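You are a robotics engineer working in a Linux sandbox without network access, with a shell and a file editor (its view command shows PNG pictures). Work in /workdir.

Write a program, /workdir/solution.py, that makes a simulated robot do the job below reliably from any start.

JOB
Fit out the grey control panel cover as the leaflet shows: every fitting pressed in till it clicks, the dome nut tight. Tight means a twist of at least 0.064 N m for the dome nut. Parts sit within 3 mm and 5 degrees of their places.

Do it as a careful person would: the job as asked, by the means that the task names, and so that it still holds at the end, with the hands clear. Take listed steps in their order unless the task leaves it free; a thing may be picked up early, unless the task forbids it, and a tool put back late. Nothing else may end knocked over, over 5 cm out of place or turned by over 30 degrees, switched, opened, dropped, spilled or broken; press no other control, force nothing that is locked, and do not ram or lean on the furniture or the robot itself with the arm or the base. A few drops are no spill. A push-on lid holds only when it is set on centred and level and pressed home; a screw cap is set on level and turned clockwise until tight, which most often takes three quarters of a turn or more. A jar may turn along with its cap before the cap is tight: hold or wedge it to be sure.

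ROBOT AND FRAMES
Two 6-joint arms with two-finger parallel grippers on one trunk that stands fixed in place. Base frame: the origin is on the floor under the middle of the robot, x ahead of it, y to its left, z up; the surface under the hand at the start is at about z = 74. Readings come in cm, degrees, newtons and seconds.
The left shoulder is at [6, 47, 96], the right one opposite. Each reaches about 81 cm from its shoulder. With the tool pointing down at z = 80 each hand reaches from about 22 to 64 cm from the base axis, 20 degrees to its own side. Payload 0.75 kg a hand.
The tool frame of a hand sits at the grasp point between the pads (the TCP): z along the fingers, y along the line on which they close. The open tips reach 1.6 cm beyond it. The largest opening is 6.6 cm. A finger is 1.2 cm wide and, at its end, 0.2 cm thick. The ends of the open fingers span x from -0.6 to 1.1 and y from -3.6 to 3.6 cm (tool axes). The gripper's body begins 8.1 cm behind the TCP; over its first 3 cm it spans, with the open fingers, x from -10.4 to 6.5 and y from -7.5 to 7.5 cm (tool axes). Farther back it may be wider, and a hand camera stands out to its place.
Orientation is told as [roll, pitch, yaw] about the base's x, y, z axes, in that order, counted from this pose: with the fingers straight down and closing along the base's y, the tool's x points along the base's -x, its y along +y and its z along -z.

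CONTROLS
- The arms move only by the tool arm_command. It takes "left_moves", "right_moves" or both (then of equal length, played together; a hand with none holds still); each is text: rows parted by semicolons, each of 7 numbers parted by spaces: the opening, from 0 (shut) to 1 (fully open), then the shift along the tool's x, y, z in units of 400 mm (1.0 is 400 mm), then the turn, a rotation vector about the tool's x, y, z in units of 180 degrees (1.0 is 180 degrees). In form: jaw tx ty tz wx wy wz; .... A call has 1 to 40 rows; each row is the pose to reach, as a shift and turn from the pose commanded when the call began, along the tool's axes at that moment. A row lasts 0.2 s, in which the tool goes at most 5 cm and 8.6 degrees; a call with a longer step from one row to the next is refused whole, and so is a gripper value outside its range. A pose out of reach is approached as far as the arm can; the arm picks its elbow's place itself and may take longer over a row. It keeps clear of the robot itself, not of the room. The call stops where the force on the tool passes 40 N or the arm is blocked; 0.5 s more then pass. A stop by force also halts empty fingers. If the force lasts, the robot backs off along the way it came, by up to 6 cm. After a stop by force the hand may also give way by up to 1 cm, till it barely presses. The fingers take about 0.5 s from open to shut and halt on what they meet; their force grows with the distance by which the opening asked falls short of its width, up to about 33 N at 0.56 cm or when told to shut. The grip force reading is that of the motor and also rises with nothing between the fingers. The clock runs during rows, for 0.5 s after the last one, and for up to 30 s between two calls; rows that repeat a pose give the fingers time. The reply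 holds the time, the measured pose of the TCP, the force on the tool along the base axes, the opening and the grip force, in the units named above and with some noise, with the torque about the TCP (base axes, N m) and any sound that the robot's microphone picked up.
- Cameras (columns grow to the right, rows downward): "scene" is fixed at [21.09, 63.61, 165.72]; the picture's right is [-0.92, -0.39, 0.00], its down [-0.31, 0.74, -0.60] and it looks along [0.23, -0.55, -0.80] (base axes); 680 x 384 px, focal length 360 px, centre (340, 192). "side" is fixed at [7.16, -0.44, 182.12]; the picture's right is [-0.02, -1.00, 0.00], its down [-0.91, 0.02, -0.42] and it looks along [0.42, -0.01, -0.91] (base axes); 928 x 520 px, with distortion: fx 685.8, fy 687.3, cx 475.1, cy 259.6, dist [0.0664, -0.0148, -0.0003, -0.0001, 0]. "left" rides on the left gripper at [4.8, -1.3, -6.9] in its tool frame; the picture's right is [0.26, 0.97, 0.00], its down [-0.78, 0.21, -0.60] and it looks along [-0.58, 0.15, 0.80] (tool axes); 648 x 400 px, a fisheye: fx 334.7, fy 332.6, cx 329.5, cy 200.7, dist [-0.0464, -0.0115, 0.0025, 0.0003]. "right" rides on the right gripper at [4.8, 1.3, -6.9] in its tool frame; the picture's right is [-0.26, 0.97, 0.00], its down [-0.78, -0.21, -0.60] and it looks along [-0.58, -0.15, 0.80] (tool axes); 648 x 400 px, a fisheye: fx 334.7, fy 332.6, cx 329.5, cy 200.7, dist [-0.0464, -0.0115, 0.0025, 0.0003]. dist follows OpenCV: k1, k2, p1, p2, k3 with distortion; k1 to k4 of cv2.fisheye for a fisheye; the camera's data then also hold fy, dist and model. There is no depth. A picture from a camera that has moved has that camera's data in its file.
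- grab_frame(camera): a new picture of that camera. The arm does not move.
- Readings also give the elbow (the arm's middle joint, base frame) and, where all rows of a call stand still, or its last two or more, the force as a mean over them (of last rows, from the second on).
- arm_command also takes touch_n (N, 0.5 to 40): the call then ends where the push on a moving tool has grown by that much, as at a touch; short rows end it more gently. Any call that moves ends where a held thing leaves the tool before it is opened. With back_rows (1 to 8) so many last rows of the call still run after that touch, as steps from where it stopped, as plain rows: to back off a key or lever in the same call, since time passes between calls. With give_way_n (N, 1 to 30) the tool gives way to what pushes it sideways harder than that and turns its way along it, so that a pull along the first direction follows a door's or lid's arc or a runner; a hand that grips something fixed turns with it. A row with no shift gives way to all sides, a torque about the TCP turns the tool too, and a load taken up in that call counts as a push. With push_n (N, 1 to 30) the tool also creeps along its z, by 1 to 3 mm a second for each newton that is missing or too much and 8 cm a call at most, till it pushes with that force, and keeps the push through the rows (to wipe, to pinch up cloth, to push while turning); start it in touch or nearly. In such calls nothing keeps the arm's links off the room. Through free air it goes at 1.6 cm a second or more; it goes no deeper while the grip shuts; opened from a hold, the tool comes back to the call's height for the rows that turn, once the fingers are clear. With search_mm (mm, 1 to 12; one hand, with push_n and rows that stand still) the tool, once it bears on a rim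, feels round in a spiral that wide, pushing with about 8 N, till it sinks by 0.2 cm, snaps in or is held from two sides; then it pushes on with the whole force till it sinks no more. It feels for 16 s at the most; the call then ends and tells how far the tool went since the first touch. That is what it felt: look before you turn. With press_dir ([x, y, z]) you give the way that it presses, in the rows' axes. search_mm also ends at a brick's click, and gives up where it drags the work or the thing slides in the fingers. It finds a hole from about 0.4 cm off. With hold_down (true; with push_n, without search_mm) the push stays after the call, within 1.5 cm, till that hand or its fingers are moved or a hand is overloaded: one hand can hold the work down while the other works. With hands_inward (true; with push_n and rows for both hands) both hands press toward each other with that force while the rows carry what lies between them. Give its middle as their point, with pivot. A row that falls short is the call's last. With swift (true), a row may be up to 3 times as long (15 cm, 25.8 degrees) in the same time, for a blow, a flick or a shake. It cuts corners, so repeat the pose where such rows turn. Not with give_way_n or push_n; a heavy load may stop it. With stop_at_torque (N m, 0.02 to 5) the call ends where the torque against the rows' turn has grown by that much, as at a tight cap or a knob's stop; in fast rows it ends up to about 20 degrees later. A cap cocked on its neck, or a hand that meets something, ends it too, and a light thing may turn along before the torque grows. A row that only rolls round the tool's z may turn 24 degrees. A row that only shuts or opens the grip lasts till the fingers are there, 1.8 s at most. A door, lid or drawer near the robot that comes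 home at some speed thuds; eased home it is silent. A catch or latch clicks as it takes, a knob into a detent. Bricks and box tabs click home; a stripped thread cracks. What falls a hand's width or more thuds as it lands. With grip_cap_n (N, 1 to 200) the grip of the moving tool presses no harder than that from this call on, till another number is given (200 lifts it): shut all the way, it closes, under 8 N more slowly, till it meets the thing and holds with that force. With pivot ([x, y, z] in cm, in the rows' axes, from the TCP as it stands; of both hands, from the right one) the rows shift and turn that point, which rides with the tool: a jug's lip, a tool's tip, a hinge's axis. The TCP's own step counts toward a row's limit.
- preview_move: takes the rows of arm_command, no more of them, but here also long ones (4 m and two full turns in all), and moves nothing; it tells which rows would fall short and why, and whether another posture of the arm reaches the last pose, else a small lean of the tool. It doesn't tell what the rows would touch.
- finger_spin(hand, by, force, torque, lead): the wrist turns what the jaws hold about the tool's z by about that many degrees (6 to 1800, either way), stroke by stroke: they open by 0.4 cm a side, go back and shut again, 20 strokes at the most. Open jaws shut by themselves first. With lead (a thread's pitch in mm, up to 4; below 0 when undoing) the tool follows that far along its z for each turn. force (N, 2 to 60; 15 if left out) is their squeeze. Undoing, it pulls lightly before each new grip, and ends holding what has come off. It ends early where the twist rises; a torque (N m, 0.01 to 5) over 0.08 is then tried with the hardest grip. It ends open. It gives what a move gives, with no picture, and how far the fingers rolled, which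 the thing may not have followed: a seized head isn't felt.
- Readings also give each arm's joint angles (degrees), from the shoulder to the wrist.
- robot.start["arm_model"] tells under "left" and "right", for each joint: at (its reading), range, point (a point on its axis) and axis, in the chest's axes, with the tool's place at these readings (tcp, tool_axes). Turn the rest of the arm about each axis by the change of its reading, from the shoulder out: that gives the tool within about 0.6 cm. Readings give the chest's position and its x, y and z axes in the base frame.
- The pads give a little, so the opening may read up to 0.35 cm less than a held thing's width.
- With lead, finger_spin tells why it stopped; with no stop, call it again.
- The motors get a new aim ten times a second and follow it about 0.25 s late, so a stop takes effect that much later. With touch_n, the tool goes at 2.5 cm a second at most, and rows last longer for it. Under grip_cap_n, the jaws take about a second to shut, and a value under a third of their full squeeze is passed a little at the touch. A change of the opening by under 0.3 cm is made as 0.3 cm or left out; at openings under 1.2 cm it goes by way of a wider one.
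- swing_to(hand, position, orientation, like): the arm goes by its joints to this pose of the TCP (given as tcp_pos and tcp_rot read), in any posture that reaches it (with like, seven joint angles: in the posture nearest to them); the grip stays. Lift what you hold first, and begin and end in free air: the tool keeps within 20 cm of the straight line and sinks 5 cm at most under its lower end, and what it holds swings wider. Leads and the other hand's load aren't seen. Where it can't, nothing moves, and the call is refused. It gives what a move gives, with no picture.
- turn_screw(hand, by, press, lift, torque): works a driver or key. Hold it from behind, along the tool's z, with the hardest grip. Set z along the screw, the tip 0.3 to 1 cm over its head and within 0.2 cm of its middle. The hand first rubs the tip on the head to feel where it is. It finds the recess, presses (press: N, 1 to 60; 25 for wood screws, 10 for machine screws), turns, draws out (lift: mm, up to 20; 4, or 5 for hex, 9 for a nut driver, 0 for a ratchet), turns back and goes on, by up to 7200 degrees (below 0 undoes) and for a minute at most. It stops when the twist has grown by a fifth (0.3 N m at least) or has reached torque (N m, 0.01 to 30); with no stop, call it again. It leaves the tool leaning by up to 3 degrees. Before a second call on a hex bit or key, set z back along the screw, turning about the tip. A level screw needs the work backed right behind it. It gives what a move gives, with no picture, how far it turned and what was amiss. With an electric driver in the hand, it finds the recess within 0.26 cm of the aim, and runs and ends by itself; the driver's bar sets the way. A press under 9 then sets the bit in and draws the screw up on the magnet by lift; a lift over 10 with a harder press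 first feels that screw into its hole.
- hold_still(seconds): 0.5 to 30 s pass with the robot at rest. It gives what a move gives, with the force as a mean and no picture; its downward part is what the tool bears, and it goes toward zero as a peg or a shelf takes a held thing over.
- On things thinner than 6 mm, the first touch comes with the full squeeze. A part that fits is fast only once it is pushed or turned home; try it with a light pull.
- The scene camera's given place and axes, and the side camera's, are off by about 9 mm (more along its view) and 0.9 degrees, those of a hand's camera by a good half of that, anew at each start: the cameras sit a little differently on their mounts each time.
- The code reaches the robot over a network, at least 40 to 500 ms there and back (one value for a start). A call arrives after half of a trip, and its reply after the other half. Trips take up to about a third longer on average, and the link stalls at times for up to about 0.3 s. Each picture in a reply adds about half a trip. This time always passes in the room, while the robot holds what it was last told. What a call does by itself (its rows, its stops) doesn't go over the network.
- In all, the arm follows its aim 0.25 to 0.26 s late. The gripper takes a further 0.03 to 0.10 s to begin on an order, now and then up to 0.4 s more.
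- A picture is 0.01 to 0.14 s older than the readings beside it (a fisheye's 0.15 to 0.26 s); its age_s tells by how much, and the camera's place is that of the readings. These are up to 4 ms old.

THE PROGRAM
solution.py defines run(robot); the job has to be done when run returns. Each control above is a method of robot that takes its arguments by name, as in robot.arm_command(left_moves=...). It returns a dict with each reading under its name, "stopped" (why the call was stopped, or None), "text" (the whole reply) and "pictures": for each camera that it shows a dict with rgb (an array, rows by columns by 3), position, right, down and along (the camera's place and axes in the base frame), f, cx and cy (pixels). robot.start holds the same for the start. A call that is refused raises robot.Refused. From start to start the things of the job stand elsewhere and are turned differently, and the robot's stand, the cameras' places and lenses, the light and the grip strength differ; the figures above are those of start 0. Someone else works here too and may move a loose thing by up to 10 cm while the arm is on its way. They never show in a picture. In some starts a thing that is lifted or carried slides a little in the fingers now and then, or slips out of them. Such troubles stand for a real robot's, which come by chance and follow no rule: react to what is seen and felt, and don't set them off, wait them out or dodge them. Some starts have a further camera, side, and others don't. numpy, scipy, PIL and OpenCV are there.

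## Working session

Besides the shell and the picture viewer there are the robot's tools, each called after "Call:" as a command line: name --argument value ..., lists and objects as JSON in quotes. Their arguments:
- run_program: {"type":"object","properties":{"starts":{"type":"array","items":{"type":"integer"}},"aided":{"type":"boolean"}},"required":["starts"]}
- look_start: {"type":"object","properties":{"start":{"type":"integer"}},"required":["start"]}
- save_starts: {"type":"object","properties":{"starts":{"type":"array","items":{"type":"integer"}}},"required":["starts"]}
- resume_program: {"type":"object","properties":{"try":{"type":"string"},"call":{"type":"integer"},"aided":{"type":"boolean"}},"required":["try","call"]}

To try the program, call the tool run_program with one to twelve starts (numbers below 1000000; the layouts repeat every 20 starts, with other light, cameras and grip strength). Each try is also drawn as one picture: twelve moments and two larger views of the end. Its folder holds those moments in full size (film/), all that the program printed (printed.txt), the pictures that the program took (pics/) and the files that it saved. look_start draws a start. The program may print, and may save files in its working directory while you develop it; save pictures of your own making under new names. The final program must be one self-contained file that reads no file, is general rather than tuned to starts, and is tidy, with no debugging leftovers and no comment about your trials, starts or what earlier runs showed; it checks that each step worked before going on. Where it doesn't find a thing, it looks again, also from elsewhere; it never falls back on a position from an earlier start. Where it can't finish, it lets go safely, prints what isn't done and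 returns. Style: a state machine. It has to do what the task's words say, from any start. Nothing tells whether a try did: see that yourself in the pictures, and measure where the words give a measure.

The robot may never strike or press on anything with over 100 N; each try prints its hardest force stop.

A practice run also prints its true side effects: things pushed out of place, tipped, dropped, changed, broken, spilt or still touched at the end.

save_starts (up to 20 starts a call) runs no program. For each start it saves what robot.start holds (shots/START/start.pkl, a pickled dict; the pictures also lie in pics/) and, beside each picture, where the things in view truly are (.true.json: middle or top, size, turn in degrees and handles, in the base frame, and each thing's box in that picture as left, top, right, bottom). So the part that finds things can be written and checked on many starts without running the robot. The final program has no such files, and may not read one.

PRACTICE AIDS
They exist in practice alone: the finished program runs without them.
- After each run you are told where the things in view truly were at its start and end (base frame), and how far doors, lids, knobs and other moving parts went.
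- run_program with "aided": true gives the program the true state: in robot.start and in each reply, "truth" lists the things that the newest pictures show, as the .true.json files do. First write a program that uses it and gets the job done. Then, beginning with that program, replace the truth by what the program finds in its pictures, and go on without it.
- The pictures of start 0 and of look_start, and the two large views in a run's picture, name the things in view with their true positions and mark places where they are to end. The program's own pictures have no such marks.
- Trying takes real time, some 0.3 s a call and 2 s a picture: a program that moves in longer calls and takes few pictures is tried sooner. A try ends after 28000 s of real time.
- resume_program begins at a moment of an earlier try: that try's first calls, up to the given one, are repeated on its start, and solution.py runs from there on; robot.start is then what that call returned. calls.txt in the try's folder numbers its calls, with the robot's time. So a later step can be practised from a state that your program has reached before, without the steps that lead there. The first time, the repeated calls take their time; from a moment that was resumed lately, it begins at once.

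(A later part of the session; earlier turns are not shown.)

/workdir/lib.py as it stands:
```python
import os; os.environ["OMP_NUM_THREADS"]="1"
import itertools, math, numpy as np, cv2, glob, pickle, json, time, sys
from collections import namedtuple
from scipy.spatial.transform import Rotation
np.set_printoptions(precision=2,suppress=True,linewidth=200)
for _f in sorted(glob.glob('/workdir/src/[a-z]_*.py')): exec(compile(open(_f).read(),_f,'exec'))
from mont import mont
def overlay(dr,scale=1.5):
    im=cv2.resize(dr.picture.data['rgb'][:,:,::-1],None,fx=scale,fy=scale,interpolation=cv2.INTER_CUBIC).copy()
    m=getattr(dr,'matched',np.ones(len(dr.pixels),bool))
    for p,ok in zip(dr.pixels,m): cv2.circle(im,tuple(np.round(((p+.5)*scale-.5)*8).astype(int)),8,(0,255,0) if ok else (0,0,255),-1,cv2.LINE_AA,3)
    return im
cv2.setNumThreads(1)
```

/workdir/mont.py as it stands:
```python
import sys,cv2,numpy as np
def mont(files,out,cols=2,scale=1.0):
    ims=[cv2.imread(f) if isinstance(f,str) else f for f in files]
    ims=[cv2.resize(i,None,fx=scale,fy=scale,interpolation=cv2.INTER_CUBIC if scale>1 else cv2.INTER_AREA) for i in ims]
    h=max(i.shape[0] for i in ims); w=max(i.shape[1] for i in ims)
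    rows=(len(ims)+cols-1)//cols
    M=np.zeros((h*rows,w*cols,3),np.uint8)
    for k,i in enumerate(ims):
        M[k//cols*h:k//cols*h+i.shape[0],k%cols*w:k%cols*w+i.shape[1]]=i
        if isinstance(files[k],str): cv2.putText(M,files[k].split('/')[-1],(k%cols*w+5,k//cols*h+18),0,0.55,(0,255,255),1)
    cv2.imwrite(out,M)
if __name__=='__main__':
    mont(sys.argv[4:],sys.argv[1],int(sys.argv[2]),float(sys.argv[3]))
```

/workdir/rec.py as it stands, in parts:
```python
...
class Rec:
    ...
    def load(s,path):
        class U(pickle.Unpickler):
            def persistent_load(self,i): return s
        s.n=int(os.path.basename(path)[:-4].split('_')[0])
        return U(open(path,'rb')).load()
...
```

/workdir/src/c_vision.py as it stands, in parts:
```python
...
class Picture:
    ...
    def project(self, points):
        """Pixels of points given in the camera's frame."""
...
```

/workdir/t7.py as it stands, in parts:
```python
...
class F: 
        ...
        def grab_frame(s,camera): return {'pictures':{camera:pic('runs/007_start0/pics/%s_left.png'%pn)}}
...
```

Call:
run_program --starts '[0,1,2,3,4,6]' --aided true

```text
start 0: the program ran to its end; ended at 71 s after 30 calls; force stops 0; side effects: cv gland is still touched; picture: runs/008_start0/film.png
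truly, at the start (base frame, cm): stop collar middle [51.7, -39.4, 76.2], turned -89.0 degrees; display bezel middle [58.4, 46.4, 76.2], turned -90.0 degrees; vent grille middle [58.4, 35.9, 76.2], turned -90.0 degrees; vent grille middle [59.4, -27.0, 76.2], turned -89.0 degrees; lamp lens middle [52.3, -25.6, 76.4], turned -89.0 degrees; lamp lens middle [51.3, 34.5, 76.4], turned -90.0 degrees; lamp lens middle [51.4, 40.0, 76.4], turned -90.0 degrees; push key middle [46.0, 35.5, 76.2], turned -90.0 degrees; push key middle [47.1, -26.8, 76.2], turned -89.0 degrees; rubber grommet middle [51.4, 47.0, 76.2], turned -90.0 degrees; rubber grommet middle [52.5, -31.6, 76.2], turned -89.0 degrees; cable gland middle [45.7, 42.0, 76.5], turned -90.0 degrees; push rivet middle [41.0, 35.0, 76.0], turned -90.0 degrees; push rivet middle [40.9, 40.0, 76.0], turned -90.0 degrees; push rivet middle [42.0, -26.4, 76.0], turned -89.0 degrees; push rivet middle [42.2, -31.4, 76.0], turned -89.0 degrees
truly, at the end (base frame, cm): stop collar middle [51.7, -39.4, 76.2], turned -89.0 degrees; display bezel middle [58.3, 46.4, 76.2], turned -90.0 degrees; vent grille middle [58.2, 35.9, 76.2], turned -90.0 degrees; vent grille middle [59.4, -27.0, 76.2], turned -89.0 degrees; lamp lens middle [52.3, -25.6, 76.4], turned -89.0 degrees; lamp lens middle [51.2, 34.5, 76.4], turned -90.0 degrees; lamp lens middle [51.3, 40.0, 76.4], turned -90.0 degrees; push key middle [45.9, 35.5, 76.2], turned -90.0 degrees; push key middle [47.1, -26.8, 76.2], turned -89.0 degrees; rubber grommet middle [51.3, 47.0, 76.2], turned -90.0 degrees; rubber grommet middle [52.5, -31.6, 76.2], turned -89.0 degrees; cable gland middle [48.2, 14.1, 81.6], turned -89.0 degrees; push rivet middle [40.9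, 35.1, 76.0], turned -90.0 degrees; push rivet middle [40.8, 40.1, 76.0], turned -90.0 degrees; push rivet middle [42.0, -26.4, 76.0], turned -89.0 degrees; push rivet middle [42.2, -31.4, 76.0], turned -89.0 degrees
Not done: gland, nut

start 1: the program ran to its end; ended at 194 s after 67 calls; force stops 1, the hardest at 40 N; side effects: none; picture: runs/008_start1/film.png
truly, at the start (base frame, cm): stop collar middle [47.5, -37.2, 76.2], turned -98.0 degrees; display bezel middle [50.0, 46.8, 76.2], turned -79.0 degrees; vent grille middle [52.0, 36.5, 76.2], turned -79.0 degrees; vent grille middle [57.2, -26.3, 76.2], turned -98.0 degrees; lamp lens middle [50.5, -23.8, 76.4], turned -98.0 degrees; lamp lens middle [45.5, 33.6, 76.4], turned -79.0 degrees; lamp lens middle [44.4, 39.0, 76.4], turned -79.0 degrees; push key middle [40.1, 33.6, 76.2], turned -79.0 degrees; push key middle [45.1, -24.0, 76.2], turned -98.0 degrees; rubber grommet middle [43.0, 45.9, 76.2], turned -79.0 degrees; rubber grommet middle [49.6, -29.7, 76.2], turned -98.0 degrees; cable gland middle [38.4, 39.9, 76.5], turned -79.0 degrees; push rivet middle [35.3, 32.1, 76.0], turned -79.0 degrees; push rivet middle [34.1, 36.9, 76.0], turned -79.0 degrees; push rivet middle [40.2, -22.8, 76.0], turned -98.0 degrees; push rivet middle [39.5, -27.7, 76.0], turned -98.0 degrees
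truly, at the end (base frame, cm): stop collar middle [47.5, -37.2, 76.2], turned -98.0 degrees; display bezel middle [58.8, 5.0, 79.2], turned -90.0 degrees; vent grille middle [52.0, 36.5, 76.2], turned -79.0 degrees; vent grille middle [57.2, -26.3, 76.2], turned -98.0 degrees; lamp lens middle [50.5, -23.8, 76.4], turned -98.0 degrees; lamp lens middle [45.5, 33.6, 76.4], turned -79.0 degrees; lamp lens middle [44.4, 39.0, 76.4], turned -79.0 degrees; push key middle [40.1, 33.6, 76.2], turned -79.0 degrees; push key middle [45.1, -24.0, 76.2], turned -98.0 degrees; rubber grommet middle [43.0, 45.9, 76.2], turned -79.0 degrees; rubber grommet middle [49.6, -29.7, 76.2], turned -98.0 degrees; cable gland middle [38.4, 39.9, 76.5], turned -79.0 degrees; push rivet middle [35.3, 32.1, 76.0], turned -79.0 degrees; push rivet middle [34.1, 36.9, 76.0], turned -79.0 degrees; push rivet middle [40.2, -22.8, 76.0], turned -98.0 degrees; push rivet middle [39.5, -27.7, 76.0], turned -98.0 degrees

start 2: the program ran to its end; ended at 117 s after 57 calls; force stops 0; side effects: cv grommet1 is still touched; picture: runs/008_start2/film.png
truly, at the start (base frame, cm): stop collar middle [54.1, -33.5, 76.2], turned -91.0 degrees; display bezel middle [55.1, 43.2, 76.2], turned -88.0 degrees; vent grille middle [55.5, 32.7, 76.2], turned -88.0 degrees; vent grille middle [62.2, -21.4, 76.2], turned -91.0 degrees; lamp lens middle [55.3, -19.8, 76.4], turned -91.0 degrees; lamp lens middle [48.5, 31.0, 76.4], turned -88.0 degrees; lamp lens middle [48.3, 36.5, 76.4], turned -88.0 degrees; push key middle [43.2, 31.8, 76.2], turned -88.0 degrees; push key middle [49.9, -20.8, 76.2], turned -91.0 degrees; rubber grommet middle [48.0, 43.5, 76.2], turned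 -88.0 degrees; rubber grommet middle [55.2, -25.8, 76.2], turned -91.0 degrees; cable gland middle [42.5, 38.3, 76.5], turned -88.0 degrees; push rivet middle [38.2, 31.1, 76.0], turned -88.0 degrees; push rivet middle [37.8, 36.1, 76.0], turned -88.0 degrees; push rivet middle [45.0, -20.2, 76.0], turned -91.0 degrees; push rivet middle [44.9, -25.2, 76.0], turned -91.0 degrees
truly, at the end (base frame, cm): stop collar middle [54.0, -33.5, 76.2], turned -91.0 degrees; display bezel middle [55.1, 43.2, 76.2], turned -88.0 degrees; vent grille middle [55.5, 32.7, 76.2], turned -88.0 degrees; vent grille middle [58.6, -4.5, 79.2], turned -90.0 degrees; lamp lens middle [55.2, -19.9, 76.4], turned -91.0 degrees; lamp lens middle [48.5, 31.0, 76.4], turned -88.0 degrees; lamp lens middle [48.3, 36.5, 76.4], turned -88.0 degrees; push key middle [43.2, 31.8, 76.2], turned -88.0 degrees; push key middle [49.9, -20.8, 76.2], turned -91.0 degrees; rubber grommet middle [48.0, 43.5, 76.2], turned -88.0 degrees; rubber grommet middle [55.1, -25.9, 76.3], turned -93.0 degrees; cable gland middle [42.5, 38.3, 76.5], turned -88.0 degrees; push rivet middle [38.2, 31.1, 76.0], turned -88.0 degrees; push rivet middle [37.8, 36.1, 76.0], turned -88.0 degrees; push rivet middle [61.0, -9.8, 79.1], turned -80.0 degrees; push rivet middle [44.8, -25.2, 76.0], turned -91.0 degrees
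Not done: grommet

start 3: the program ran to its end; ended at 115 s after 57 calls; force stops 0; side effects: none; picture: runs/008_start3/film.png
truly, at the start (base frame, cm): stop collar middle [55.8, -36.5, 76.2], turned -83.0 degrees; display bezel middle [59.7, 42.8, 76.2], turned -92.0 degrees; vent grille middle [59.3, 32.3, 76.2], turned -92.0 degrees; vent grille middle [62.3, -23.4, 76.2], turned -83.0 degrees; lamp lens middle [55.2, -22.8, 76.4], turned -83.0 degrees; lamp lens middle [52.3, 31.0, 76.4], turned -92.0 degrees; lamp lens middle [52.5, 36.5, 76.4], turned -92.0 degrees; push key middle [47.0, 32.2, 76.2], turned -92.0 degrees; push key middle [50.1, -24.4, 76.2], turned -83.0 degrees; rubber grommet middle [52.7, 43.5, 76.2], turned -92.0 degrees; rubber grommet middle [55.9, -28.7, 76.2], turned -83.0 degrees; cable gland middle [46.8, 38.7, 76.5], turned -92.0 degrees; push rivet middle [42.0, 31.9, 76.0], turned -92.0 degrees; push rivet middle [42.0, 36.9, 76.0], turned -92.0 degrees; push rivet middle [45.0, -24.5, 76.0], turned -83.0 degrees; push rivet middle [45.6, -29.4, 76.0], turned -83.0 degrees
truly, at the end (base frame, cm): stop collar middle [55.8, -36.5, 76.2], turned -83.0 degrees; display bezel middle [59.7, 42.8, 76.2], turned -92.0 degrees; vent grille middle [59.3, 32.3, 76.2], turned -92.0 degrees; vent grille middle [62.3, -23.4, 76.2], turned -83.0 degrees; lamp lens middle [52.7, 9.6, 79.4], turned -33.0 degrees; lamp lens middle [52.3, 31.0, 76.4], turned -92.0 degrees; lamp lens middle [52.5, 36.5, 76.4], turned -92.0 degrees; push key middle [47.0, 32.2, 76.2], turned -92.0 degrees; push key middle [47.1, 2.4, 79.2], turned -90.0 degrees; rubber grommet middle [52.7, 43.5, 76.2], turned -92.0 degrees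; rubber grommet middle [55.8, -28.7, 76.2], turned -83.0 degrees; cable gland middle [46.8, 38.7, 76.5], turned -92.0 degrees; push rivet middle [42.0, 31.9, 76.0], turned -92.0 degrees; push rivet middle [42.0, 36.9, 76.0], turned -92.0 degrees; push rivet middle [45.0, -24.5, 76.0], turned -83.0 degrees; push rivet middle [45.6, -29.5, 76.0], turned -83.0 degrees

start 4: the program ran to its end; ended at 110 s after 55 calls; force stops 0; side effects: none; picture: runs/008_start4/film.png
truly, at the start (base frame, cm): stop collar middle [50.2, -37.4, 76.2], turned -80.0 degrees; display bezel middle [48.1, 43.9, 76.2], turned -77.0 degrees; vent grille middle [50.4, 33.7, 76.2], turned -77.0 degrees; vent grille middle [55.9, -24.0, 76.2], turned -80.0 degrees; lamp lens middle [48.7, -23.8, 76.4], turned -80.0 degrees; lamp lens middle [43.9, 30.6, 76.4], turned -77.0 degrees; lamp lens middle [42.7, 36.0, 76.4], turned -77.0 degrees; push key middle [38.6, 30.4, 76.2], turned -77.0 degrees; push key middle [43.7, -25.7, 76.2], turned -80.0 degrees; rubber grommet middle [41.2, 42.8, 76.2], turned -77.0 degrees; rubber grommet middle [49.8, -29.7, 76.2], turned -80.0 degrees; cable gland middle [36.7, 36.7, 76.5], turned -77.0 degrees; push rivet middle [33.8, 28.8, 76.0], turned -77.0 degrees; push rivet middle [32.5, 33.7, 76.0], turned -77.0 degrees; push rivet middle [38.7, -26.1, 76.0], turned -80.0 degrees; push rivet middle [39.6, -31.1, 76.0], turned -80.0 degrees
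truly, at the end (base frame, cm): stop collar middle [48.0, -4.0, 79.2], turned -47.0 degrees; display bezel middle [48.1, 43.9, 76.2], turned -77.0 degrees; vent grille middle [50.4, 33.7, 76.2], turned -77.0 degrees; vent grille middle [55.9, -24.0, 76.2], turned -80.0 degrees; lamp lens middle [48.7, -23.8, 76.4], turned -80.0 degrees; lamp lens middle [43.9, 30.6, 76.4], turned -77.0 degrees; lamp lens middle [42.7, 36.0, 76.4], turned -77.0 degrees; push key middle [38.6, 30.4, 76.2], turned -77.0 degrees; push key middle [43.7, -25.7, 76.2], turned -80.0 degrees; rubber grommet middle [41.2, 42.8, 76.2], turned -77.0 degrees; rubber grommet middle [49.8, -29.7, 76.2], turned -80.0 degrees; cable gland middle [36.7, 36.7, 76.5], turned -77.0 degrees; push rivet middle [33.8, 28.8, 76.0], turned -77.0 degrees; push rivet middle [32.5, 33.7, 76.0], turned -77.0 degrees; push rivet middle [38.7, -26.1, 76.0], turned -80.0 degrees; push rivet middle [39.6, -31.1, 76.0], turned -80.0 degrees

start 6: the program ran to its end; ended at 21 s after 11 calls; force stops 0; side effects: cv grommet0 is still touched; picture: runs/008_start6/film.png
truly, at the start (base frame, cm): stop collar middle [52.0, -35.9, 76.2], turned -91.0 degrees; display bezel middle [55.4, 46.9, 76.2], turned -77.0 degrees; vent grille middle [57.7, 36.6, 76.2], turned -77.0 degrees; vent grille middle [60.2, -23.9, 76.2], turned -91.0 degrees; lamp lens middle [53.3, -22.2, 76.4], turned -91.0 degrees; lamp lens middle [51.2, 33.7, 76.4], turned -77.0 degrees; lamp lens middle [50.0, 39.0, 76.4], turned -77.0 degrees; push key middle [45.8, 33.5, 76.2], turned -77.0 degrees; push key middle [47.9, -23.1, 76.2], turned -91.0 degrees; rubber grommet middle [48.5, 45.9, 76.2], turned -77.0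 degrees; rubber grommet middle [53.1, -28.2, 76.2], turned -91.0 degrees; cable gland middle [44.0, 39.8, 76.5], turned -77.0 degrees; push rivet middle [41.0, 31.9, 76.0], turned -77.0 degrees; push rivet middle [39.7, 36.8, 76.0], turned -77.0 degrees; push rivet middle [43.0, -22.5, 76.0], turned -91.0 degrees; push rivet middle [42.8, -27.5, 76.0], turned -91.0 degrees
truly, at the end (base frame, cm): stop collar middle [52.0, -35.9, 76.2], turned -91.0 degrees; display bezel middle [55.4, 46.9, 76.2], turned -77.0 degrees; vent grille middle [57.7, 36.7, 76.2], turned -77.0 degrees; vent grille middle [60.2, -23.9, 76.2], turned -91.0 degrees; lamp lens middle [53.3, -22.2, 76.4], turned -91.0 degrees; lamp lens middle [51.2, 33.7, 76.4], turned -77.0 degrees; lamp lens middle [50.0, 39.0, 76.4], turned -77.0 degrees; push key middle [45.8, 33.5, 76.2], turned -77.0 degrees; push key middle [47.9, -23.1, 76.2], turned -91.0 degrees; rubber grommet middle [48.5, 45.9, 76.3], turned -75.0 degrees; rubber grommet middle [53.1, -28.2, 76.2], turned -91.0 degrees; cable gland middle [44.0, 39.8, 76.5], turned -77.0 degrees; push rivet middle [41.0, 31.9, 76.0], turned -77.0 degrees; push rivet middle [39.7, 36.8, 76.0], turned -77.0 degrees; push rivet middle [43.0, -22.5, 76.0], turned -91.0 degrees; push rivet middle [42.8, -27.5, 76.0], turned -91.0 degrees
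Not done: grommet, yellow lamp, key
```

```bash
cd /workdir && cat > lg.sh <<'E'
#!/bin/bash
# compact log: lg.sh run [from-call]
sed -e 's/np.float64//g; s/arm_command//; s/grab_frame.*/pic/; s/  */ /g; s/\([0-9]\.[0-9][0-9]\)[0-9]\{4,\}/\1/g; s/\[ /[/g; s/ w=[0-9]*//' runs/$1/dev.txt | awk -v from=${2:-0} -v to=${3:-99999} '/^#/{n=substr($1,2)+0} n>=from && n<=to' | cut -c1-${W:-200}
E
chmod +x lg.sh; ./lg.sh 008_start0 4; echo; ./lg.sh 008_start1 4
```

```text
#4 t=6.8 pic
 calibrated True
 right right 0.99 [-0.2 0.14 0.19 5.4 1.41 0.14 0.01 0.09 -0.06 -1.25 -2.38 0.08 58.19 37.92 76.23 2.48 60.3 -27.56 76.24 0.66 54.69 6.86 79.26 3. ]
 right cover 0.99 [-1.5 0.18 0.13 5.33 1.33 0.94 1.15 0.23 -0.21 -1.16 -2.45 -0.54 58.08 36.51 76.22 0.38 60.03 -26.25 76.22 2.41 53.42 5.57 79.27 0.88]
 == choose
 PLAN gland left 0.6 Grasp(heading=180, lean=0, tip=(0, 0, 0.2), width=2.54, cost=0.381, skew=0) 
 == approach
#5 t=13.1 l rows 15 p[46.28, 41.86, 81.2] F[2.2, -0.8, 5.0] w3.91 g0
#6 t=13.1 pic
 board 0.82
 part 0.83 off [-0.02 -0.02 -0.02 -0.13 0.03 -0.48] miss [0.13 -0.17 0.2 -0.41 -0.1 0.39]
#7 t=15.8 l rows 5 p[46.17, 42.16, 78.1] F[3.1, 0.5, 3.9] w3.91 g0
 down [0.02 0.04 -0.05]
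 == grasp
#8 t=17.3 l rows 2 p[46.04, 42.2, 77.97] F[-2.78, 0.05, 4.38] w2.48 g33
 opening 2.48 for 2.54
 == carry
#9 t=24.4 l rows 31 p[38.41, 1.25, 93.27] F[12.1, -15.2, 3.0] w2.48 g33
#10 t=30.3 r rows 25 p[35.7, -4.23, 90.19] F[0.5, -0.2, 0.7] w6.59 g0
#11 t=30.3 pic
#12 t=32.5 r rows 4 p[30.8, -10.38, 90.53] F[5.0, 9.3, -3.0] w6.59 g0
#13 t=40.0 r rows 33 p[39.4, -36.54, 91.4] F[1.3, 0.9, 4.7] w6.59 g0
#14 t=45.1 l rows 21 p[48.51, 13.69, 83.48] F[2.6, -2.4, 4.8] w2.48 g33
 == aim
#15 t=45.1 pic
 held 0.44 slid [-0.23 0.03 0.07 -0.25 0.1 -0.06]
 cover 0.90
 vs survey [-0.02 -0.03 -0.01 -0.11 -0.06 -0.07] off [0.08 -0.07 2.45 -0.54 0.37 0.33]
 == insert
#16 t=47.2 l rows 2 p[48.5, 13.76, 82.71] F[2.9, -1.0, 3.8] w2.48 g33
 above [0.08 0.01 1.7 0.07 0.03 -0.07]
#17 t=49.7 l rows 8 p[48.63, 13.67, 82.36] F[1.4, -0.8, 14.5] w2.48 g33
 landed [0.21 -0.11 1.35 -0.33 -0.37 -0.15] depth -0.15
#18 t=51.6 l rows 5 p[48.38, 13.87, 83.28] F[3.3, -2.2, -6.8] w2.48 g34
 == aim
#19 t=51.6 pic
 held 0.49 slid [0. 0.02 -0.01 -0.14 0.23 -0.02]
 cover 0.95
 vs survey [0. -0.01 0.01 -0.12 -0.05 -0.03] off [-0.05 0.13 2.24 -0.12 0.25 -0.2 ]
 == insert
#20 t=53.6 l rows 2 p[48.39, 13.71, 82.61] F[-13.1, 9.4, 1.8] w2.48 g34
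 above [-0.04 -0.04 1.57 0.04 0.11 0.24]
#21 t=56.1 l rows 8 p[48.57, 13.61, 82.35] F[5.7, -4.0, 14.7] w2.48 g33
 landed [0.15 -0.16 1.3 -0.33 -0.45 -0.35] depth -0.10
#22 t=58.0 l rows 5 p[48.27, 13.83, 83.19] F[-1.2, 0.3, -6.4] w2.48 g32
 == aim
#23 t=58.0 pic
 held 0.50 slid [0.01 0.01 -0.01 -0.06 0.05 0. ]
 cover 0.95
 vs survey [-0.01 -0.02 0.01 -0.08 -0. -0.01] off [-0.13 0.12 2.14 0.18 0.44 0. ]
 == insert
#24 t=60.0 l rows 2 p[48.33, 13.79, 82.43] F[3.6, -2.0, 3.7] w2.48 g33
 above [-0.08 0.06 1.38 0.06 0.25 0. ]
#25 t=62.5 l rows 8 p[48.42, 13.7, 82.28] F[0.9, -0.8, 15.8] w2.48 g34
 landed [0.02 -0.04 1.23 -0.13 -0.05 -0.14] depth -0.03
#26 t=64.3 l rows 5 p[48.31, 13.78, 83.2] F[1.0, 0.4, -7.5] w2.48 g33
 == aim
#27 t=64.3 pic
 held 0.50 slid [0. 0. -0. -0.04 0.07 -0. ]
 cover 0.96
 vs survey [0.05 -0.04 0.01 -0.08 -0.06 0. ] off [-0.15 0.11 2.16 0.25 0.26 0.08]
 == insert
#28 t=66.3 l rows 2 p[48.55, 13.59, 82.69] F[-8.1, 5.9, 3.7] w2.48 g33
 above [0.09 -0.11 1.64 -0.14 -0.24 -0.01]
#29 t=69.0 l rows 9 p[48.5, 13.58, 82.3] F[4.3, -2.2, 17.3] w2.48 g33
 landed [0.02 -0.13 1.24 -0.45 -0.1 -0.46] depth -0.04
#30 t=70.9 l rows 5 p[48.4, 13.78, 83.2] F[0.9, -1.2, -8.1] w2.48 g33
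 == give_up

#4 t=6.4 pic
 calibrated True
 right right 0.99 [0.17 0.01 0.06 -1.15 2.11 -0.09 0.04 0.01 0.03 0.03 0.28 -0.09 51.32 36.28 76.21 12.54 57.09 -25.95 76.2 -7.28 53.2 4.92 79.25 1.29]
 right cover 0.99 [0.15 -0.07 0.14 -1.16 2.12 0.48 -0.35 0.02 0.05 0.06 0.27 -0.22 51.3 36.22 76.22 11.95 57.23 -26.27 76.18 -7.55 52.85 4.84 79.26 0.69]
 == choose
 PLAN bezel left 8.1 Grasp(heading=0, lean=20, tip=(0.26, 3.835, 0.37), width=1.29, cost=0.0, skew=0) 
 == approach
#5 t=17.1 l rows 40 p[48.54, 49.77, 87.0] F[0.9, 0.6, 3.8] w2.69 g0
#6 t=19.2 l rows 7 p[48.49, 49.8, 80.04] F[2.3, 0.7, 5.2] w2.69 g0
#7 t=19.2 pic
 board 0.81
 part 0.71 off [0.02 0.01 0.01 -0.09 -0.25 0.12] miss [-0.19 -0.43 -0.27 -0.15 0.99 0.27]
#8 t=20.9 l rows 2 p[48.6, 49.95, 79.6] F[1.4, -0.5, 4.5] w2.69 g0
#9 t=22.2 l rows 3 p[48.58, 50.02, 78.26] F[0.0, -1.7, 4.5] w2.69 g0
#10 t=23.3 l rows 2 p[48.66, 50.16, 78.3] F[6.1, -0.2, -2.0] w2.69 g0
 down [0.02 -0.02 -0.05]
 == grasp
#11 t=24.6 l rows 2 p[48.65, 50.19, 78.3] F[5.38, -0.76, -0.82] w1.05 g31
 opening 1.05 for 1.29
 == carry
#12 t=31.9 l rows 33 p[37.61, 1.88, 93.06] F[0.4, -0.7, 4.2] w1.05 g31
#13 t=38.5 r rows 29 p[28.79, -8.34, 89.12] F[2.9, 0.1, 4.3] w6.60 g0
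#14 t=38.5 pic
#15 t=40.2 r rows 4 p[24.36, -14.94, 89.47] F[5.1, 7.5, -3.3] w6.60 g0
#16 t=47.2 r rows 31 p[40.19, -35.79, 91.37] F[1.6, 0.7, 4.8] w6.60 g0
#17 t=52.1 l rows 21 p[58.01, 8.28, 83.28] F[1.0, -2.5, 3.5] w1.05 g31
 == aim
#18 t=52.1 pic
 held 0.72 slid [-0.03 -0.02 0.09 -0.12 0.85 -0.11]
 cover 0.82
 vs survey [-0.01 -0.01 0. -0.05 0.01 -0.03] off [0.16 0.11 2.21 -0.18 1.11 -0.14]
 == insert
#19 t=53.7 l rows 2 p[57.89, 8.35, 82.23] F[21.2, -18.7, -4.2] w1.05 g31
 above [0.08 0.22 1.14 0.25 0.48 0.08]
#20 t=56.0 l rows 8 p[57.86, 8.18, 81.4] F[3.1, -2.5, 4.0] w1.05 g31
 landed [0.09 0.07 0.31 0.3 -0.14 0.12] depth 0.69
 == press
#21 t=57.3 l rows 3 p[57.87, 8.19, 81.34] F[-4.6, 4.2, 5.2] w1.05 g31
 home [0.09 0.06 0.27 -0.09 0.05 0.07]
#22 t=58.8 l rows 4 p[57.93, 8.18, 81.19] F[-4.47, 5.55, 11.9] w1.05 g31
 force 6 [0.15 0.02 0.17 -0.94 0.63 0.42]
#23 t=60.3 l rows 4 p[57.88, 8.2, 81.17] F[12.92, -8.8, 16.48] w1.05 g31
 force 12 [0.1 0.02 0.18 -1.42 1.11 0.73]
#24 t=61.8 l rows 4 p[57.88, 8.23, 81.14] F[14.96, -9.52, 23.35] w1.05 g31
 force 18 [0.09 0.02 0.21 -2.31 1.88 0.99]
#25 t=63.1 l rows 4 p[57.9, 8.27, 81.28] F[-5.3, 5.5, 1.8] w1.05 g31 STOP stopped in row 3 (left hand): the force on the tool passed its limit at 40 N (the readings are from after the stop); the comma
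 >> stops so far: 1, the hardest at 40 N
 >> stopped in row 3 (left hand): the force on the tool passed its limit at 40 N (the readings are from after the stop); the commanded pose is now the measured one
 force 24 [0.1 0.04 0.37 -2.61 1.97 0.88]
#26 t=64.4 l rows 3 p[57.98, 8.14, 81.36] F[-19.2, 17.5, 3.0] w1.05 g31
 >> stops so far: 1, the hardest at 40 N
 == release
#27 t=65.5 l rows 2 p[58.13, 7.98, 81.5] F[-16.6, 15.38, 1.66] w2.24 g0
 >> stops so far: 1, the hardest at 40 N
#28 t=66.8 l rows 3 p[58.41, 7.8, 84.01] F[2.4, -1.7, -5.9] w2.24 g0
 >> stops so far: 1, the hardest at 40 N
#29 t=66.8 pic
 == choose
 PLAN window right 18.8 Grasp(heading=270, lean=-5, tip=(0, 0, 0.24), width=4.15, cost=0.0, skew=0) relay
 == approach
#30 t=77.8 l rows 40 p[41.02, 35.51, 91.96] F[0.6, -1.0, 4.9] w2.24 g0
 >> stops so far: 1, the hardest at 40 N
#31 t=82.9 r rows 22 p[55.68, -36.76, 80.06] F[2.4, 0.0, 3.3] w5.61 g0
 >> stops so far: 1, the hardest at 40 N
#32 t=82.9 pic
 board 0.92
 part 0.95 off [-0. 0. -0. -0.05 -0.1 -0.15] miss [0.02 0.13 0.08 0.24 0.32 0.41]
#33 t=84.7 r rows 3 p[55.63, -36.91, 78.02] F[1.4, 0.6, 3.9] w5.61 g0
 >> stops so far: 1, the hardest at 40 N
 down [-0.03 -0.03 -0.06]
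 == grasp
#34 t=86.5 r rows 2 p[55.6, -36.93, 77.97] F[-5.5, -0.72, 4.13] w4.08 g31
 >> stops so far: 1, the hardest at 40 N
 opening 4.08 for 4.15
 == carry
#35 t=94.0 r rows 34 p[33.36, 2.9, 77.45] F[-0.6, -2.6, 3.5] w4.08 g30
 >> stops so far: 1, the hardest at 40 N
 == aim
#36 t=94.0 pic
 held 0.67 slid [-0.05 -0.06 0.09 -1.03 -0.21 0.05]
 == stand
#37 t=95.6 r rows 2 p[33.38, 3.17, 77.21] F[7.8, 14.3, -5.4] w4.08 g31
 >> stops so far: 1, the hardest at 40 N
#38 t=97.5 r rows 6 p[33.44, 3.31, 77.12] F[-1.3, 0.0, 10.5] w4.08 g31
 >> stops so far: 1, the hardest at 40 N
 stood [0.18 0.13 0.38 0.19 -0.18 0.12]
#39 t=99.6 r rows 2 p[33.44, 3.32, 77.13] F[0.59, 1.42, 0.11] w5.58 g0
 >> stops so far: 1, the hardest at 40 N
#40 t=100.9 r rows 3 p[33.41, 3.32, 78.94] F[4.5, 8.2, -7.4] w5.58 g0
 >> stops so far: 1, the hardest at 40 N
 == choose
 PLAN window left 14.5 Grasp(heading=270, lean=30, tip=(0, 2.4, 0.44), width=4.15, cost=1.92, skew=0) 
 == approach
#41 t=106.7 r rows 25 p[40.46, -36.09, 91.44] F[0.9, 0.4, 4.7] w5.58 g0
 >> stops so far: 1, the hardest at 40 N
#42 t=114.2 l rows 34 p[33.7, 6.48, 78.3] F[-1.3, 1.6, 4.7] w5.58 g0
 >> stops so far: 1, the hardest at 40 N
#43 t=114.2 pic
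 part 0.57 off [-0.39 0.06 -0.01 -0. -0.01 -0.27] miss [0.34 0.16 -0.24 0.73 0.26 0.05]
#44 t=115.7 l rows 2 p[33.57, 6.31, 77.97] F[1.2, -0.5, 4.4] w5.58 g0
 >> stops so far: 1, the hardest at 40 N
#45 t=117.0 l rows 3 p[33.45, 6.39, 76.69] F[-0.3, -0.7, 3.6] w5.58 g0
 >> stops so far: 1, the hardest at 40 N
 down [0.11 -0.03 0.1 ]
 == grasp
#46 t=118.9 l rows 2 p[33.43, 6.41, 76.65] F[0.81, -0.78, 3.62] w4.08 g31
 >> stops so far: 1, the hardest at 40 N
 opening 4.08 for 4.15
 == carry
#47 t=127.6 l rows 40 p[35.06, 4.83, 92.2] F[-5.6, 7.7, 0.8] w4.08 g31
 >> stops so far: 1, the hardest at 40 N
#48 t=136.4 l rows 40 p[37.63, 2.02, 94.7] F[-4.0, 5.7, -0.5] w4.08 g31
 >> stops so far: 1, the hardest at 40 N
#49 t=137.7 l rows 3 p[37.55, 2.15, 93.53] F[0.8, 0.7, 3.8] w4.08 g31
 >> stops so far: 1, the hardest at 40 N
#50 t=145.4 r rows 35 p[34.07, -7.38, 89.39] F[0.9, 2.3, 5.2] w6.60 g0
 >> stops so far: 1, the hardest at 40 N
#51 t=145.4 pic
#52 t=147.2 r rows 4 p[29.44, -13.84, 89.87] F[6.4, 8.3, -3.3] w6.60 g0
 >> stops so far: 1, the hardest at 40 N
#53 t=154.9 r rows 35 p[40.78, -35.75, 91.71] F[1.9, 1.3, 5.2] w6.60 g0
 >> stops so far: 1, the hardest at 40 N
#54 t=163.7 l rows 40 p[49.5, 3.0, 91.18] F[-11.4, 10.5, -1.6] w4.08 g31
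 >> stops so far: 1, the hardest at 40 N
#55 t=172.0 l rows 38 p[58.49, 8.03, 83.53] F[5.7, -3.3, 2.8] w4.08 g31
 >> stops so far: 1, the hardest at 40 N
 == aim
#56 t=172.0 pic
 held 0.72 slid [0.08 -0.12 0.18 0.66 0.17 0.33]
 cover 0.87
 vs survey [0.1 -0.08 0.03 -0.06 0.17 -0.18] off [-0.24 -0.08 1.76 0.71 0.75 0.69]
 == insert
#57 t=173.5 l rows 2 p[58.67, 8.04, 83.07] F[18.3, -8.2, 5.0] w4.08 g31
 >> stops so far: 1, the hardest at 40 N
 above [-0.07 -0.12 1.37 -0.36 0.23 0.31]
#58 t=176.0 l rows 8 p[58.71, 8.16, 82.31] F[-12.7, 5.9, 2.7] w4.08 g31
 >> stops so far: 1, the hardest at 40 N
 landed [-0.04 0.01 0.59 0.01 -0.27 -0.06] depth 0.41
 == press
#59 t=177.7 l rows 5 p[58.8, 8.04, 82.17] F[-24.6, 14.5, 4.3] w4.08 g31
 >> stops so far: 1, the hardest at 40 N
 home [0.05 -0.11 0.46 -0.19 -0.28 -0.06]
#60 t=179.3 l rows 4 p[58.84, 8.01, 81.87] F[-8.68, 3.79, 9.3] w4.08 g31
 >> stops so far: 1, the hardest at 40 N
 force 6 [0.1 -0.09 0.05 1.35 -0.8 -0.27]
#61 t=180.8 l rows 4 p[58.79, 8.04, 81.77] F[1.45, -3.37, 15.37] w4.08 g31
 >> stops so far: 1, the hardest at 40 N
 force 12 [0.07 0. -0.16 2.88 -1.59 -0.23]
#62 t=182.2 l rows 4 p[58.78, 8.1, 81.75] F[8.48, -9.03, 22.14] w4.08 g31
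 >> heard: snap
 >> stops so far: 1, the hardest at 40 N
 force 18 [0.09 0.1 -0.26 4.01 -1.96 -0.05]
#63 t=183.6 l rows 3 p[58.81, 8.18, 81.74] F[4.9, -1.8, 1.5] w4.08 g31
 >> stops so far: 1, the hardest at 40 N
 == release
#64 t=184.8 l rows 2 p[58.98, 8.15, 81.75] F[9.8, -4.82, 1.9] w5.20 g0
 >> stops so far: 1, the hardest at 40 N
#65 t=186.2 l rows 3 p[58.99, 8.21, 83.44] F[3.1, -1.9, -6.4] w5.20 g0
 >> stops so far: 1, the hardest at 40 N
#66 t=186.2 pic
 seated 0.78 [0.02 -0.01 0.06 -0.16 -1.34 -0.06]
 == choose
 == finish
#67 t=193.4 l rows 30 p[40.88, 35.68, 91.79] F[0.7, 0.0, 4.8] w5.20 g0
 >> stops so far: 1, the hardest at 40 N
```

```bash
cd /workdir && sed -i "s|runs/\$1/dev.txt \||runs/\$1/dev.txt \| grep -v -e 'stops so far' -e '>> stopped' \||" lg.sh && for s in 2 3 4 6; do echo "--- $s"; ./lg.sh 008_start$s 5 | grep -v -e '^#.*pic' -e '==' | awk '/^#/{last=$0; next} {if ($1=="force"||$1=="landed"||$1=="home"||$1=="opening") {split(last,a,"F"); print $0, " F" a[2]} else print}'; done; ls runs/008_*/show*
```

```text
--- 2
 board 0.93
 part 0.97 off [-0.01 -0.01 -0.02 -0.08 -0.13 -0.08] miss [-0.01 0.01 -0.01 -0.16 0.32 0.22]
 down [-0.07 0.11 0.02]
 opening 1.41 for 1.55  F[0.4, 0.56, 3.2] w1.41 g33
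 held 0.92 slid [-0.02 0.03 0.24 -0.1 -0.05 0.01]
 cover 0.79
 vs survey [0.04 0.01 -0.01 -0.32 0.24 0.1 ] off [-0.34 0.12 2.73 0.53 -0.01 -0.58]
 above [0.07 0.19 1.91 0.4 -0.15 -0.06]
 landed [0.14 0.15 1.51 0.42 -0.45 0.32] depth -0.21  F[-8.3, -4.9, 9.9] w1.41 g33
 held 0.86 slid [-0. 0.02 0.07 -0.07 -0.04 0.01]
 cover 0.82
 vs survey [0.03 -0.01 0.02 -0.33 0.16 0.11] off [-0.12 -0.06 2.16 -0.18 0.27 0.05]
 above [-0.01 0.03 1.51 -0.21 0.36 0.05]
 landed [0.23 0.16 1.51 0.56 -0.62 0.15] depth -0.21  F[4.6, 3.6, 10.5] w1.44 g33
 held 0.86 slid [0. 0.01 0. -0.02 -0.05 0. ]
 cover 0.79
 vs survey [0.06 0.01 0.01 -0.25 0.15 0.11] off [-0.16 -0.11 2.08 -0.48 0.42 -0.09]
 above [0.15 -0.14 1.75 0.12 0.13 -0.06]
 landed [-0.21 -0.1 0.46 -0.2 0.21 0.03] depth 0.84  F[-8.2, -6.0, 3.3] w1.41 g33
 home [-0.07 0.01 0.39 -0.03 0.28 -0.09]  F[-8.7, -4.3, 9.3] w1.41 g33
 force 6 [-0.08 0.04 0.3 0.22 0.36 -0.66]  F[-8.03, -5.71, 13.7] w1.41 g33
 >> heard: snap
 force 12 [-0.13 -0.01 0.22 0.41 0.65 -0.74]  F[-3.6, -2.67, 17.73] w1.44 g33
 seated 0.88 [-0. -0.01 0.08 0.03 0.02 -0. ]
 PLAN grille right 12.6 Grasp(heading=0, lean=30, tip=(0, 0, 0.44), width=5.54, cost=0.831, skew=0) 
 board 0.92
 part 0.87 off [-0.03 0.02 -0.01 -0.03 0.04 -0.04] miss [-0.18 -0.11 -0.11 0.36 -0.1 0.07]
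 down [-0.02 0.03 0.03]
 opening 5.47 for 5.54  F[4.51, 2.77, 2.7] w5.47 g33
 held 0.78 slid [0.01 0.01 -0. 0.03 -0.15 0.07]
 cover 0.87
 vs survey [-0.06 0.03 -0.06 -0.03 0.18 -0.24] off [0.13 -0.14 1.95 -0.56 -0.35 0.48]
 above [0.02 0.02 1.32 0.13 -0.05 -0.01]
 landed [0.03 -0.03 0.2 -0.22 -0.16 -0.1 ] depth 0.80  F[6.6, 7.4, 3.8] w5.47 g33
 home [0.03 -0.01 0.19 -0.22 -0.26 -0.1 ]  F[-6.2, -6.0, 4.1] w5.47 g33
 force 6 [0.05 0.02 0.14 1.16 0.88 -0.11]  F[8.72, 8.07, 11.06] w5.47 g33
 >> heard: snap
 force 12 [-0.12 -0.03 0. 1.6 2.09 -0.19]  F[-3.03, -4.49, 15.25] w5.47 g32
 seated 0.99 [-0. 0. -0.01 0.44 0.47 0.04]
 PLAN grommet right 1.1 Grasp(heading=0, lean=-15, tip=(0, 0, 0.32), width=2.69, cost=0.0, skew=0) 
 board 0.89
 part 0.77 off [0.03 -0.01 0. 0.17 -0.03 0.13] miss [-0.25 -0.1 -0.42 0.39 0.25 -0.15]
 down [-0.03 -0.08 -0.17]
 opening 1.5 for 2.69  F[10.66, 4.43, -0.91] w1.50 g33
--- 3
 board 0.94
 part 0.91 off [-0.04 0.03 -0.03 0.14 0. 0.04] miss [-0.01 -0.18 -0.05 -0.09 0.45 0.17]
 down [-0.02 0.01 0.03]
 opening 1.76 for 1.9  F[0.03, -0.22, 6.9] w1.76 g28
 held 0.67 slid [-0.04 -0. -0.06 0.02 0.02 0. ]
 stood [-0.07 -0.03 -0.01 -0.22 0.19 0.06]
 PLAN red lamp left 0.9 Grasp(heading=0, lean=-15, tip=(0, 0, 0.32), width=1.9, cost=0.0, skew=0) 
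 part 0.76 off [0.61 0.01 0. 0. -0. 0. ] miss [-0.77 0.15 -0.34 0.74 -0.05 -0.02]
 part 0.72 off [0.65 0.01 0. 0. 0. -0. ] miss [0.09 0.15 -0.11 0.13 -0.2 0.05]
 down [-0.01 -0.05 0.02]
 opening 1.78 for 1.9  F[-2.94, 5.03, 6.09] w1.78 g28
 held 0.52 slid [-0.07 0. -0.12 -0.01 0.02 -0. ]
 cover 0.76
 vs survey [0.01 -0. -0.03 0.19 0.34 -0.01] off [-0.34 -0.04 2.28 -0.49 -0.36 0.27]
 above [-0.1 -0.06 1.68 0.15 0.14 -0.31]
 landed [0. -0.13 1.11 -0.13 -0.14 -0.01] depth 0.09  F[-9.3, 7.9, 10.2] w1.78 g28
 held 0.54 slid [-0. 0.01 0. 0. 0.21 -0. ]
 cover 0.80
 vs survey [-0. 0. -0.04 0.14 0.3 -0.03] off [-0.14 -0.02 2.18 0.04 0.07 -0.01]
 above [0.15 -0.26 1.74 -0.3 -0.43 0.02]
 landed [0.01 -0.16 1.17 -0.43 0.12 -0.08] depth 0.03  F[-7.3, 5.4, 9.9] w1.78 g28
 held 0.55 slid [-0.02 0. -0. 0.03 0.37 -0. ]
 cover 0.78
 vs survey [0.01 -0.02 -0.03 0.13 0.17 0.01] off [0.05 0.05 2.25 -0.23 -0.13 -0.25]
 above [0.04 -0.04 1.52 -0.18 0.1 0.33]
 landed [-0.05 0.14 0.49 0.38 -0.02 0.04] depth 0.71  F[3.3, -2.1, 4.5] w1.78 g28
 home [-0.05 0.12 0.13 0.11 0.24 -0.04]  F[-10.1, 7.7, 7.4] w1.78 g28
 force 6 [-0.03 0.09 0.1 -0.03 0.09 -0.04]  F[-8.34, 6.36, 12.5] w1.78 g28
 >> heard: snap
 force 12 [-0.08 0.08 -0.02 0.11 0.23 -0.14]  F[2.92, -2.1, 17.41] w1.78 g28
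 seated 0.92 [-0.01 0.01 0.04 0. -0.16 0. ]
 PLAN key right 7.7 Grasp(heading=90, lean=20, tip=(0, 0, 0.37), width=2.33, cost=0.3495, skew=0) 
 board 0.92
 part 0.92 off [-0.07 -0.02 -0.02 0.28 0.16 -0.14] miss [0.06 0.25 -0.02 -0. 0. 0.38]
 down [0.05 0. -0.08]
 opening 2.29 for 2.33  F[3.62, 0.56, 4.96] w2.29 g28
 held 0.84 slid [0.05 -0.01 0.06 -0.96 0.14 -0.17]
 cover 0.98
 vs survey [-0.03 -0.01 -0.01 0.08 0.36 0.12] off [0.29 -0.07 2.31 -1.78 -0.34 -0.11]
 above [-0. -0.05 1.23 -0.54 0.27 -0.25]
 landed [0.03 0.05 0.85 0.35 -0.13 0.07] depth 0.45  F[4.8, 4.6, 4.7] w2.29 g28
 home [0.07 0.06 0.65 0.34 -0.31 0.11]  F[-4.2, -5.1, 10.1] w2.29 g28
 >> heard: snap
 force 6 [0.04 -0.06 0.12 -0.58 -0.91 0.55]  F[-1.83, -0.07, 11.9] w2.29 g28
 seated 0.92 [0.02 0.01 0.13 0.37 -0.39 -0.08]
--- 4
 board 0.91
 part 0.75 off [0. 0. -0. 0.06 -0.11 -0.08] miss [-0.14 0.18 -0.13 0.06 0.41 -0. ]
 down [-0.04 0. -0. ]
 opening 4.27 for 4.37  F[-2.42, -0.32, 4.92] w4.27 g33
 held 0.69 slid [0.04 -0. 0.05 -0.01 -0.12 0. ]
 cover 0.94
 vs survey [0.03 -0. -0.07 -0.02 -0.15 0.06] off [-0.15 -0.15 2.05 -0.2 0.69 -0.42]
 above [0.05 -0.03 1.37 -0.12 -0. -0.04]
 landed [0.09 0.21 0.95 0.28 -0.31 0.14] depth -0.15  F[-2.2, -2.5, 10.5] w4.27 g33
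 held 0.73 slid [0.01 -0. 0.01 -0.02 -0.03 0. ]
 cover 0.94
 vs survey [0.09 0.06 0.03 0.14 -0.4 0.18] off [-0.16 -0.03 1.8 -0.07 0.56 -0.18]
 above [0.01 0.04 1.13 0.08 -0.05 0.42]
 landed [0.05 0.03 0.75 0.1 -0.06 0.05] depth 0.05  F[1.9, 0.4, 12.9] w4.27 g33
 held 0.72 slid [0.01 -0. 0.01 -0.03 -0.12 0. ]
 cover 0.95
 vs survey [0.05 0.07 0.05 0.01 -0.15 -0.1 ] off [0.16 0.06 2. 0. -0.33 0.22]
 above [-0.13 -0.13 1.1 -0.07 0.1 -0.27]
 landed [-0.06 -0.01 0.14 0.06 -0.02 0.2 ] depth 0.66  F[2.2, 1.0, 5.5] w4.27 g34
 home [-0.02 -0.01 0.13 -0.27 0.22 0.13]  F[-2.6, -4.2, 7.1] w4.27 g33
 force 6 [-0.01 -0.02 0.11 -0.27 0.21 -0.07]  F[-5.0, -5.01, 10.53] w4.27 g33
 force 12 [0.01 -0.02 0.07 -0.27 0.21 -0.07]  F[0.77, 0.56, 16.42] w4.27 g32
 force 18 [0.01 -0.04 0.05 -0.34 0.15 -0.09]  F[1.17, 1.13, 21.13] w4.27 g33
 force 24 [-0. -0.08 0.04 -0.55 0.1 -0.05]  F[4.98, 5.35, 24.24] w4.27 g33
 force 30 [-0.06 -0.14 -0.05 -0.66 0.24 -0.46]  F[2.52, 2.73, 30.23] w4.27 g33
 seated 0.67 [-0. -0.01 0.02 0.15 -0.07 -0. ]
 PLAN stop button right 1.2 Grasp(heading=0, lean=-10, tip=(0, 0, 0.63), width=3.17, cost=0.0, skew=0) 
 board 0.87
 part 0.52 off [0. -0.01 -0.01 0.14 -0.05 -0. ] miss [-0.11 0.2 -0.09 0.63 0.22 0.2 ]
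 down [0.08 0.07 0.02]
 opening 3.04 for 3.17  F[1.96, -0.55, 5.35] w3.04 g33
 held 0.64 slid [-0.21 -0.01 -0.17 -0.04 -0.61 0. ]
 cover 0.84
 vs survey [0.05 0.04 0. 0.13 -0.06 0.15] off [0.06 0.16 1.9 -0.25 0.83 -0.37]
 above [0.09 -0.03 1.41 -0.25 -0.06 0.04]
 landed [0.05 -0.04 0.4 -0.08 0.22 -0.03] depth 0.60  F[1.4, 0.8, 4.8] w3.04 g33
 home [0.05 -0.05 0.05 0.06 0.07 -0.08]  F[3.0, 3.5, 4.3] w3.04 g33
 >> heard: snap
 force 6 [0.08 -0.03 -0.09 -0.11 -0.34 -0.04]  F[-2.0, -1.99, 9.12] w3.04 g33
 seated 0.46 [0.02 -0. 0.03 -0.23 0.07 -0. ]
--- 6
 board 0.82
 part 0.83 off [-0.04 -0.01 0.01 -0.12 0.14 0.01] miss [0.41 -0.48 -0.48 -0.57 0.16 -0.25]
 down [-0.03 0.07 -0.05]
 opening 1.56 for 2.69  F[6.98, 0.11, -0.43] w1.56 g33
runs/008_start0/show_gland.pkl
runs/008_start1/show_bezel.pkl
runs/008_start1/show_window.pkl
runs/008_start2/show_rivet.pkl
runs/008_start4/show_collar.pkl
runs/008_start4/show_stop_button.pkl
```

```bash
cd /workdir && export OMP_NUM_THREADS=1 && ./lg.sh 008_start4 24 36; python3 - <<'E'
from lib import *
ims=[]
for f in sorted(glob.glob('runs/008_*/show*')):
    d,P,kind,H,op=pickle.load(open(f,'rb')); pic=Picture(d); c=pic.project(P[:3,3]).astype(int)
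    r=110 if kind in('bezel','window') else 70
    im=cv2.copyMakeBorder(d['rgb'][:,:,::-1],200,200,200,200,0)[c[1]+200-r:c[1]+200+r,c[0]+200-r:c[0]+200+r]
    im=cv2.resize(im,(520,520),interpolation=cv2.INTER_CUBIC)[::-1,::-1]; ims.append(np.clip(im*1.5,0,255).astype(np.uint8))
cv2.imwrite('v/a.png',np.vstack([np.hstack(ims[:3]),np.hstack(ims[3:])]))
E
ls runs/008_start6/pics runs/008_start6/ov
```

```text
#24 t=50.0 r rows 2 p[48.02, -4.35, 82.2] F[2.5, 1.3, 4.2] w4.27 g33
 above [-0.13 -0.13 1.1 -0.07 0.1 -0.27]
#25 t=52.0 r rows 7 p[48.1, -4.24, 81.24] F[2.2, 1.0, 5.5] w4.27 g34
 landed [-0.06 -0.01 0.14 0.06 -0.02 0.2 ] depth 0.66
 == press
#26 t=52.9 r rows 2 p[48.14, -4.22, 81.23] F[-2.6, -4.2, 7.1] w4.27 g33
 home [-0.02 -0.01 0.13 -0.27 0.22 0.13]
#27 t=54.3 r rows 4 p[48.15, -4.23, 81.21] F[-5.0, -5.01, 10.53] w4.27 g33
 force 6 [-0.01 -0.02 0.11 -0.27 0.21 -0.07]
#28 t=55.7 r rows 4 p[48.17, -4.24, 81.17] F[0.77, 0.56, 16.42] w4.27 g32
 force 12 [0.01 -0.02 0.07 -0.27 0.21 -0.07]
#29 t=57.0 r rows 4 p[48.17, -4.25, 81.15] F[1.17, 1.13, 21.13] w4.27 g33
 force 18 [0.01 -0.04 0.05 -0.34 0.15 -0.09]
#30 t=58.4 r rows 4 p[48.15, -4.29, 81.13] F[4.98, 5.35, 24.24] w4.27 g33
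 force 24 [-0. -0.08 0.04 -0.55 0.1 -0.05]
#31 t=59.7 r rows 4 p[48.09, -4.34, 81.04] F[2.52, 2.73, 30.23] w4.27 g33
 force 30 [-0.06 -0.14 -0.05 -0.66 0.24 -0.46]
#32 t=60.9 r rows 3 p[48.09, -4.28, 81.11] F[-9.3, -10.2, 3.2] w4.27 g33
 == release
#33 t=62.0 r rows 2 p[48.2, -4.21, 81.13] F[-6.63, -6.45, 2.97] w5.39 g0
#34 t=63.2 r rows 3 p[48.15, -4.25, 82.76] F[1.5, 1.2, -6.7] w5.39 g0
#35 t=63.2 pic
 seated 0.67 [-0. -0.01 0.02 0.15 -0.07 -0. ]
 == choose
 PLAN stop button right 1.2 Grasp(heading=0, lean=-10, tip=(0, 0, 0.63), width=3.17, cost=0.0, skew=0) 
 == approach
#36 t=68.6 r rows 22 p[42.7, -38.2, 81.25] F[1.8, -0.4, 3.8] w4.58 g0
runs/008_start6/ov:
003_cover.jpg
003_left.jpg
004_cover.jpg
004_right.jpg
006_board.jpg
006_part.jpg

runs/008_start6/pics:
000_left.json
000_left.png
000_right.json
000_right.png
000_scene.json
000_scene.png
000_side.json
000_side.png
004_left.json
004_left.png
005_right.json
005_right.png
008_left.json
008_left.png
```

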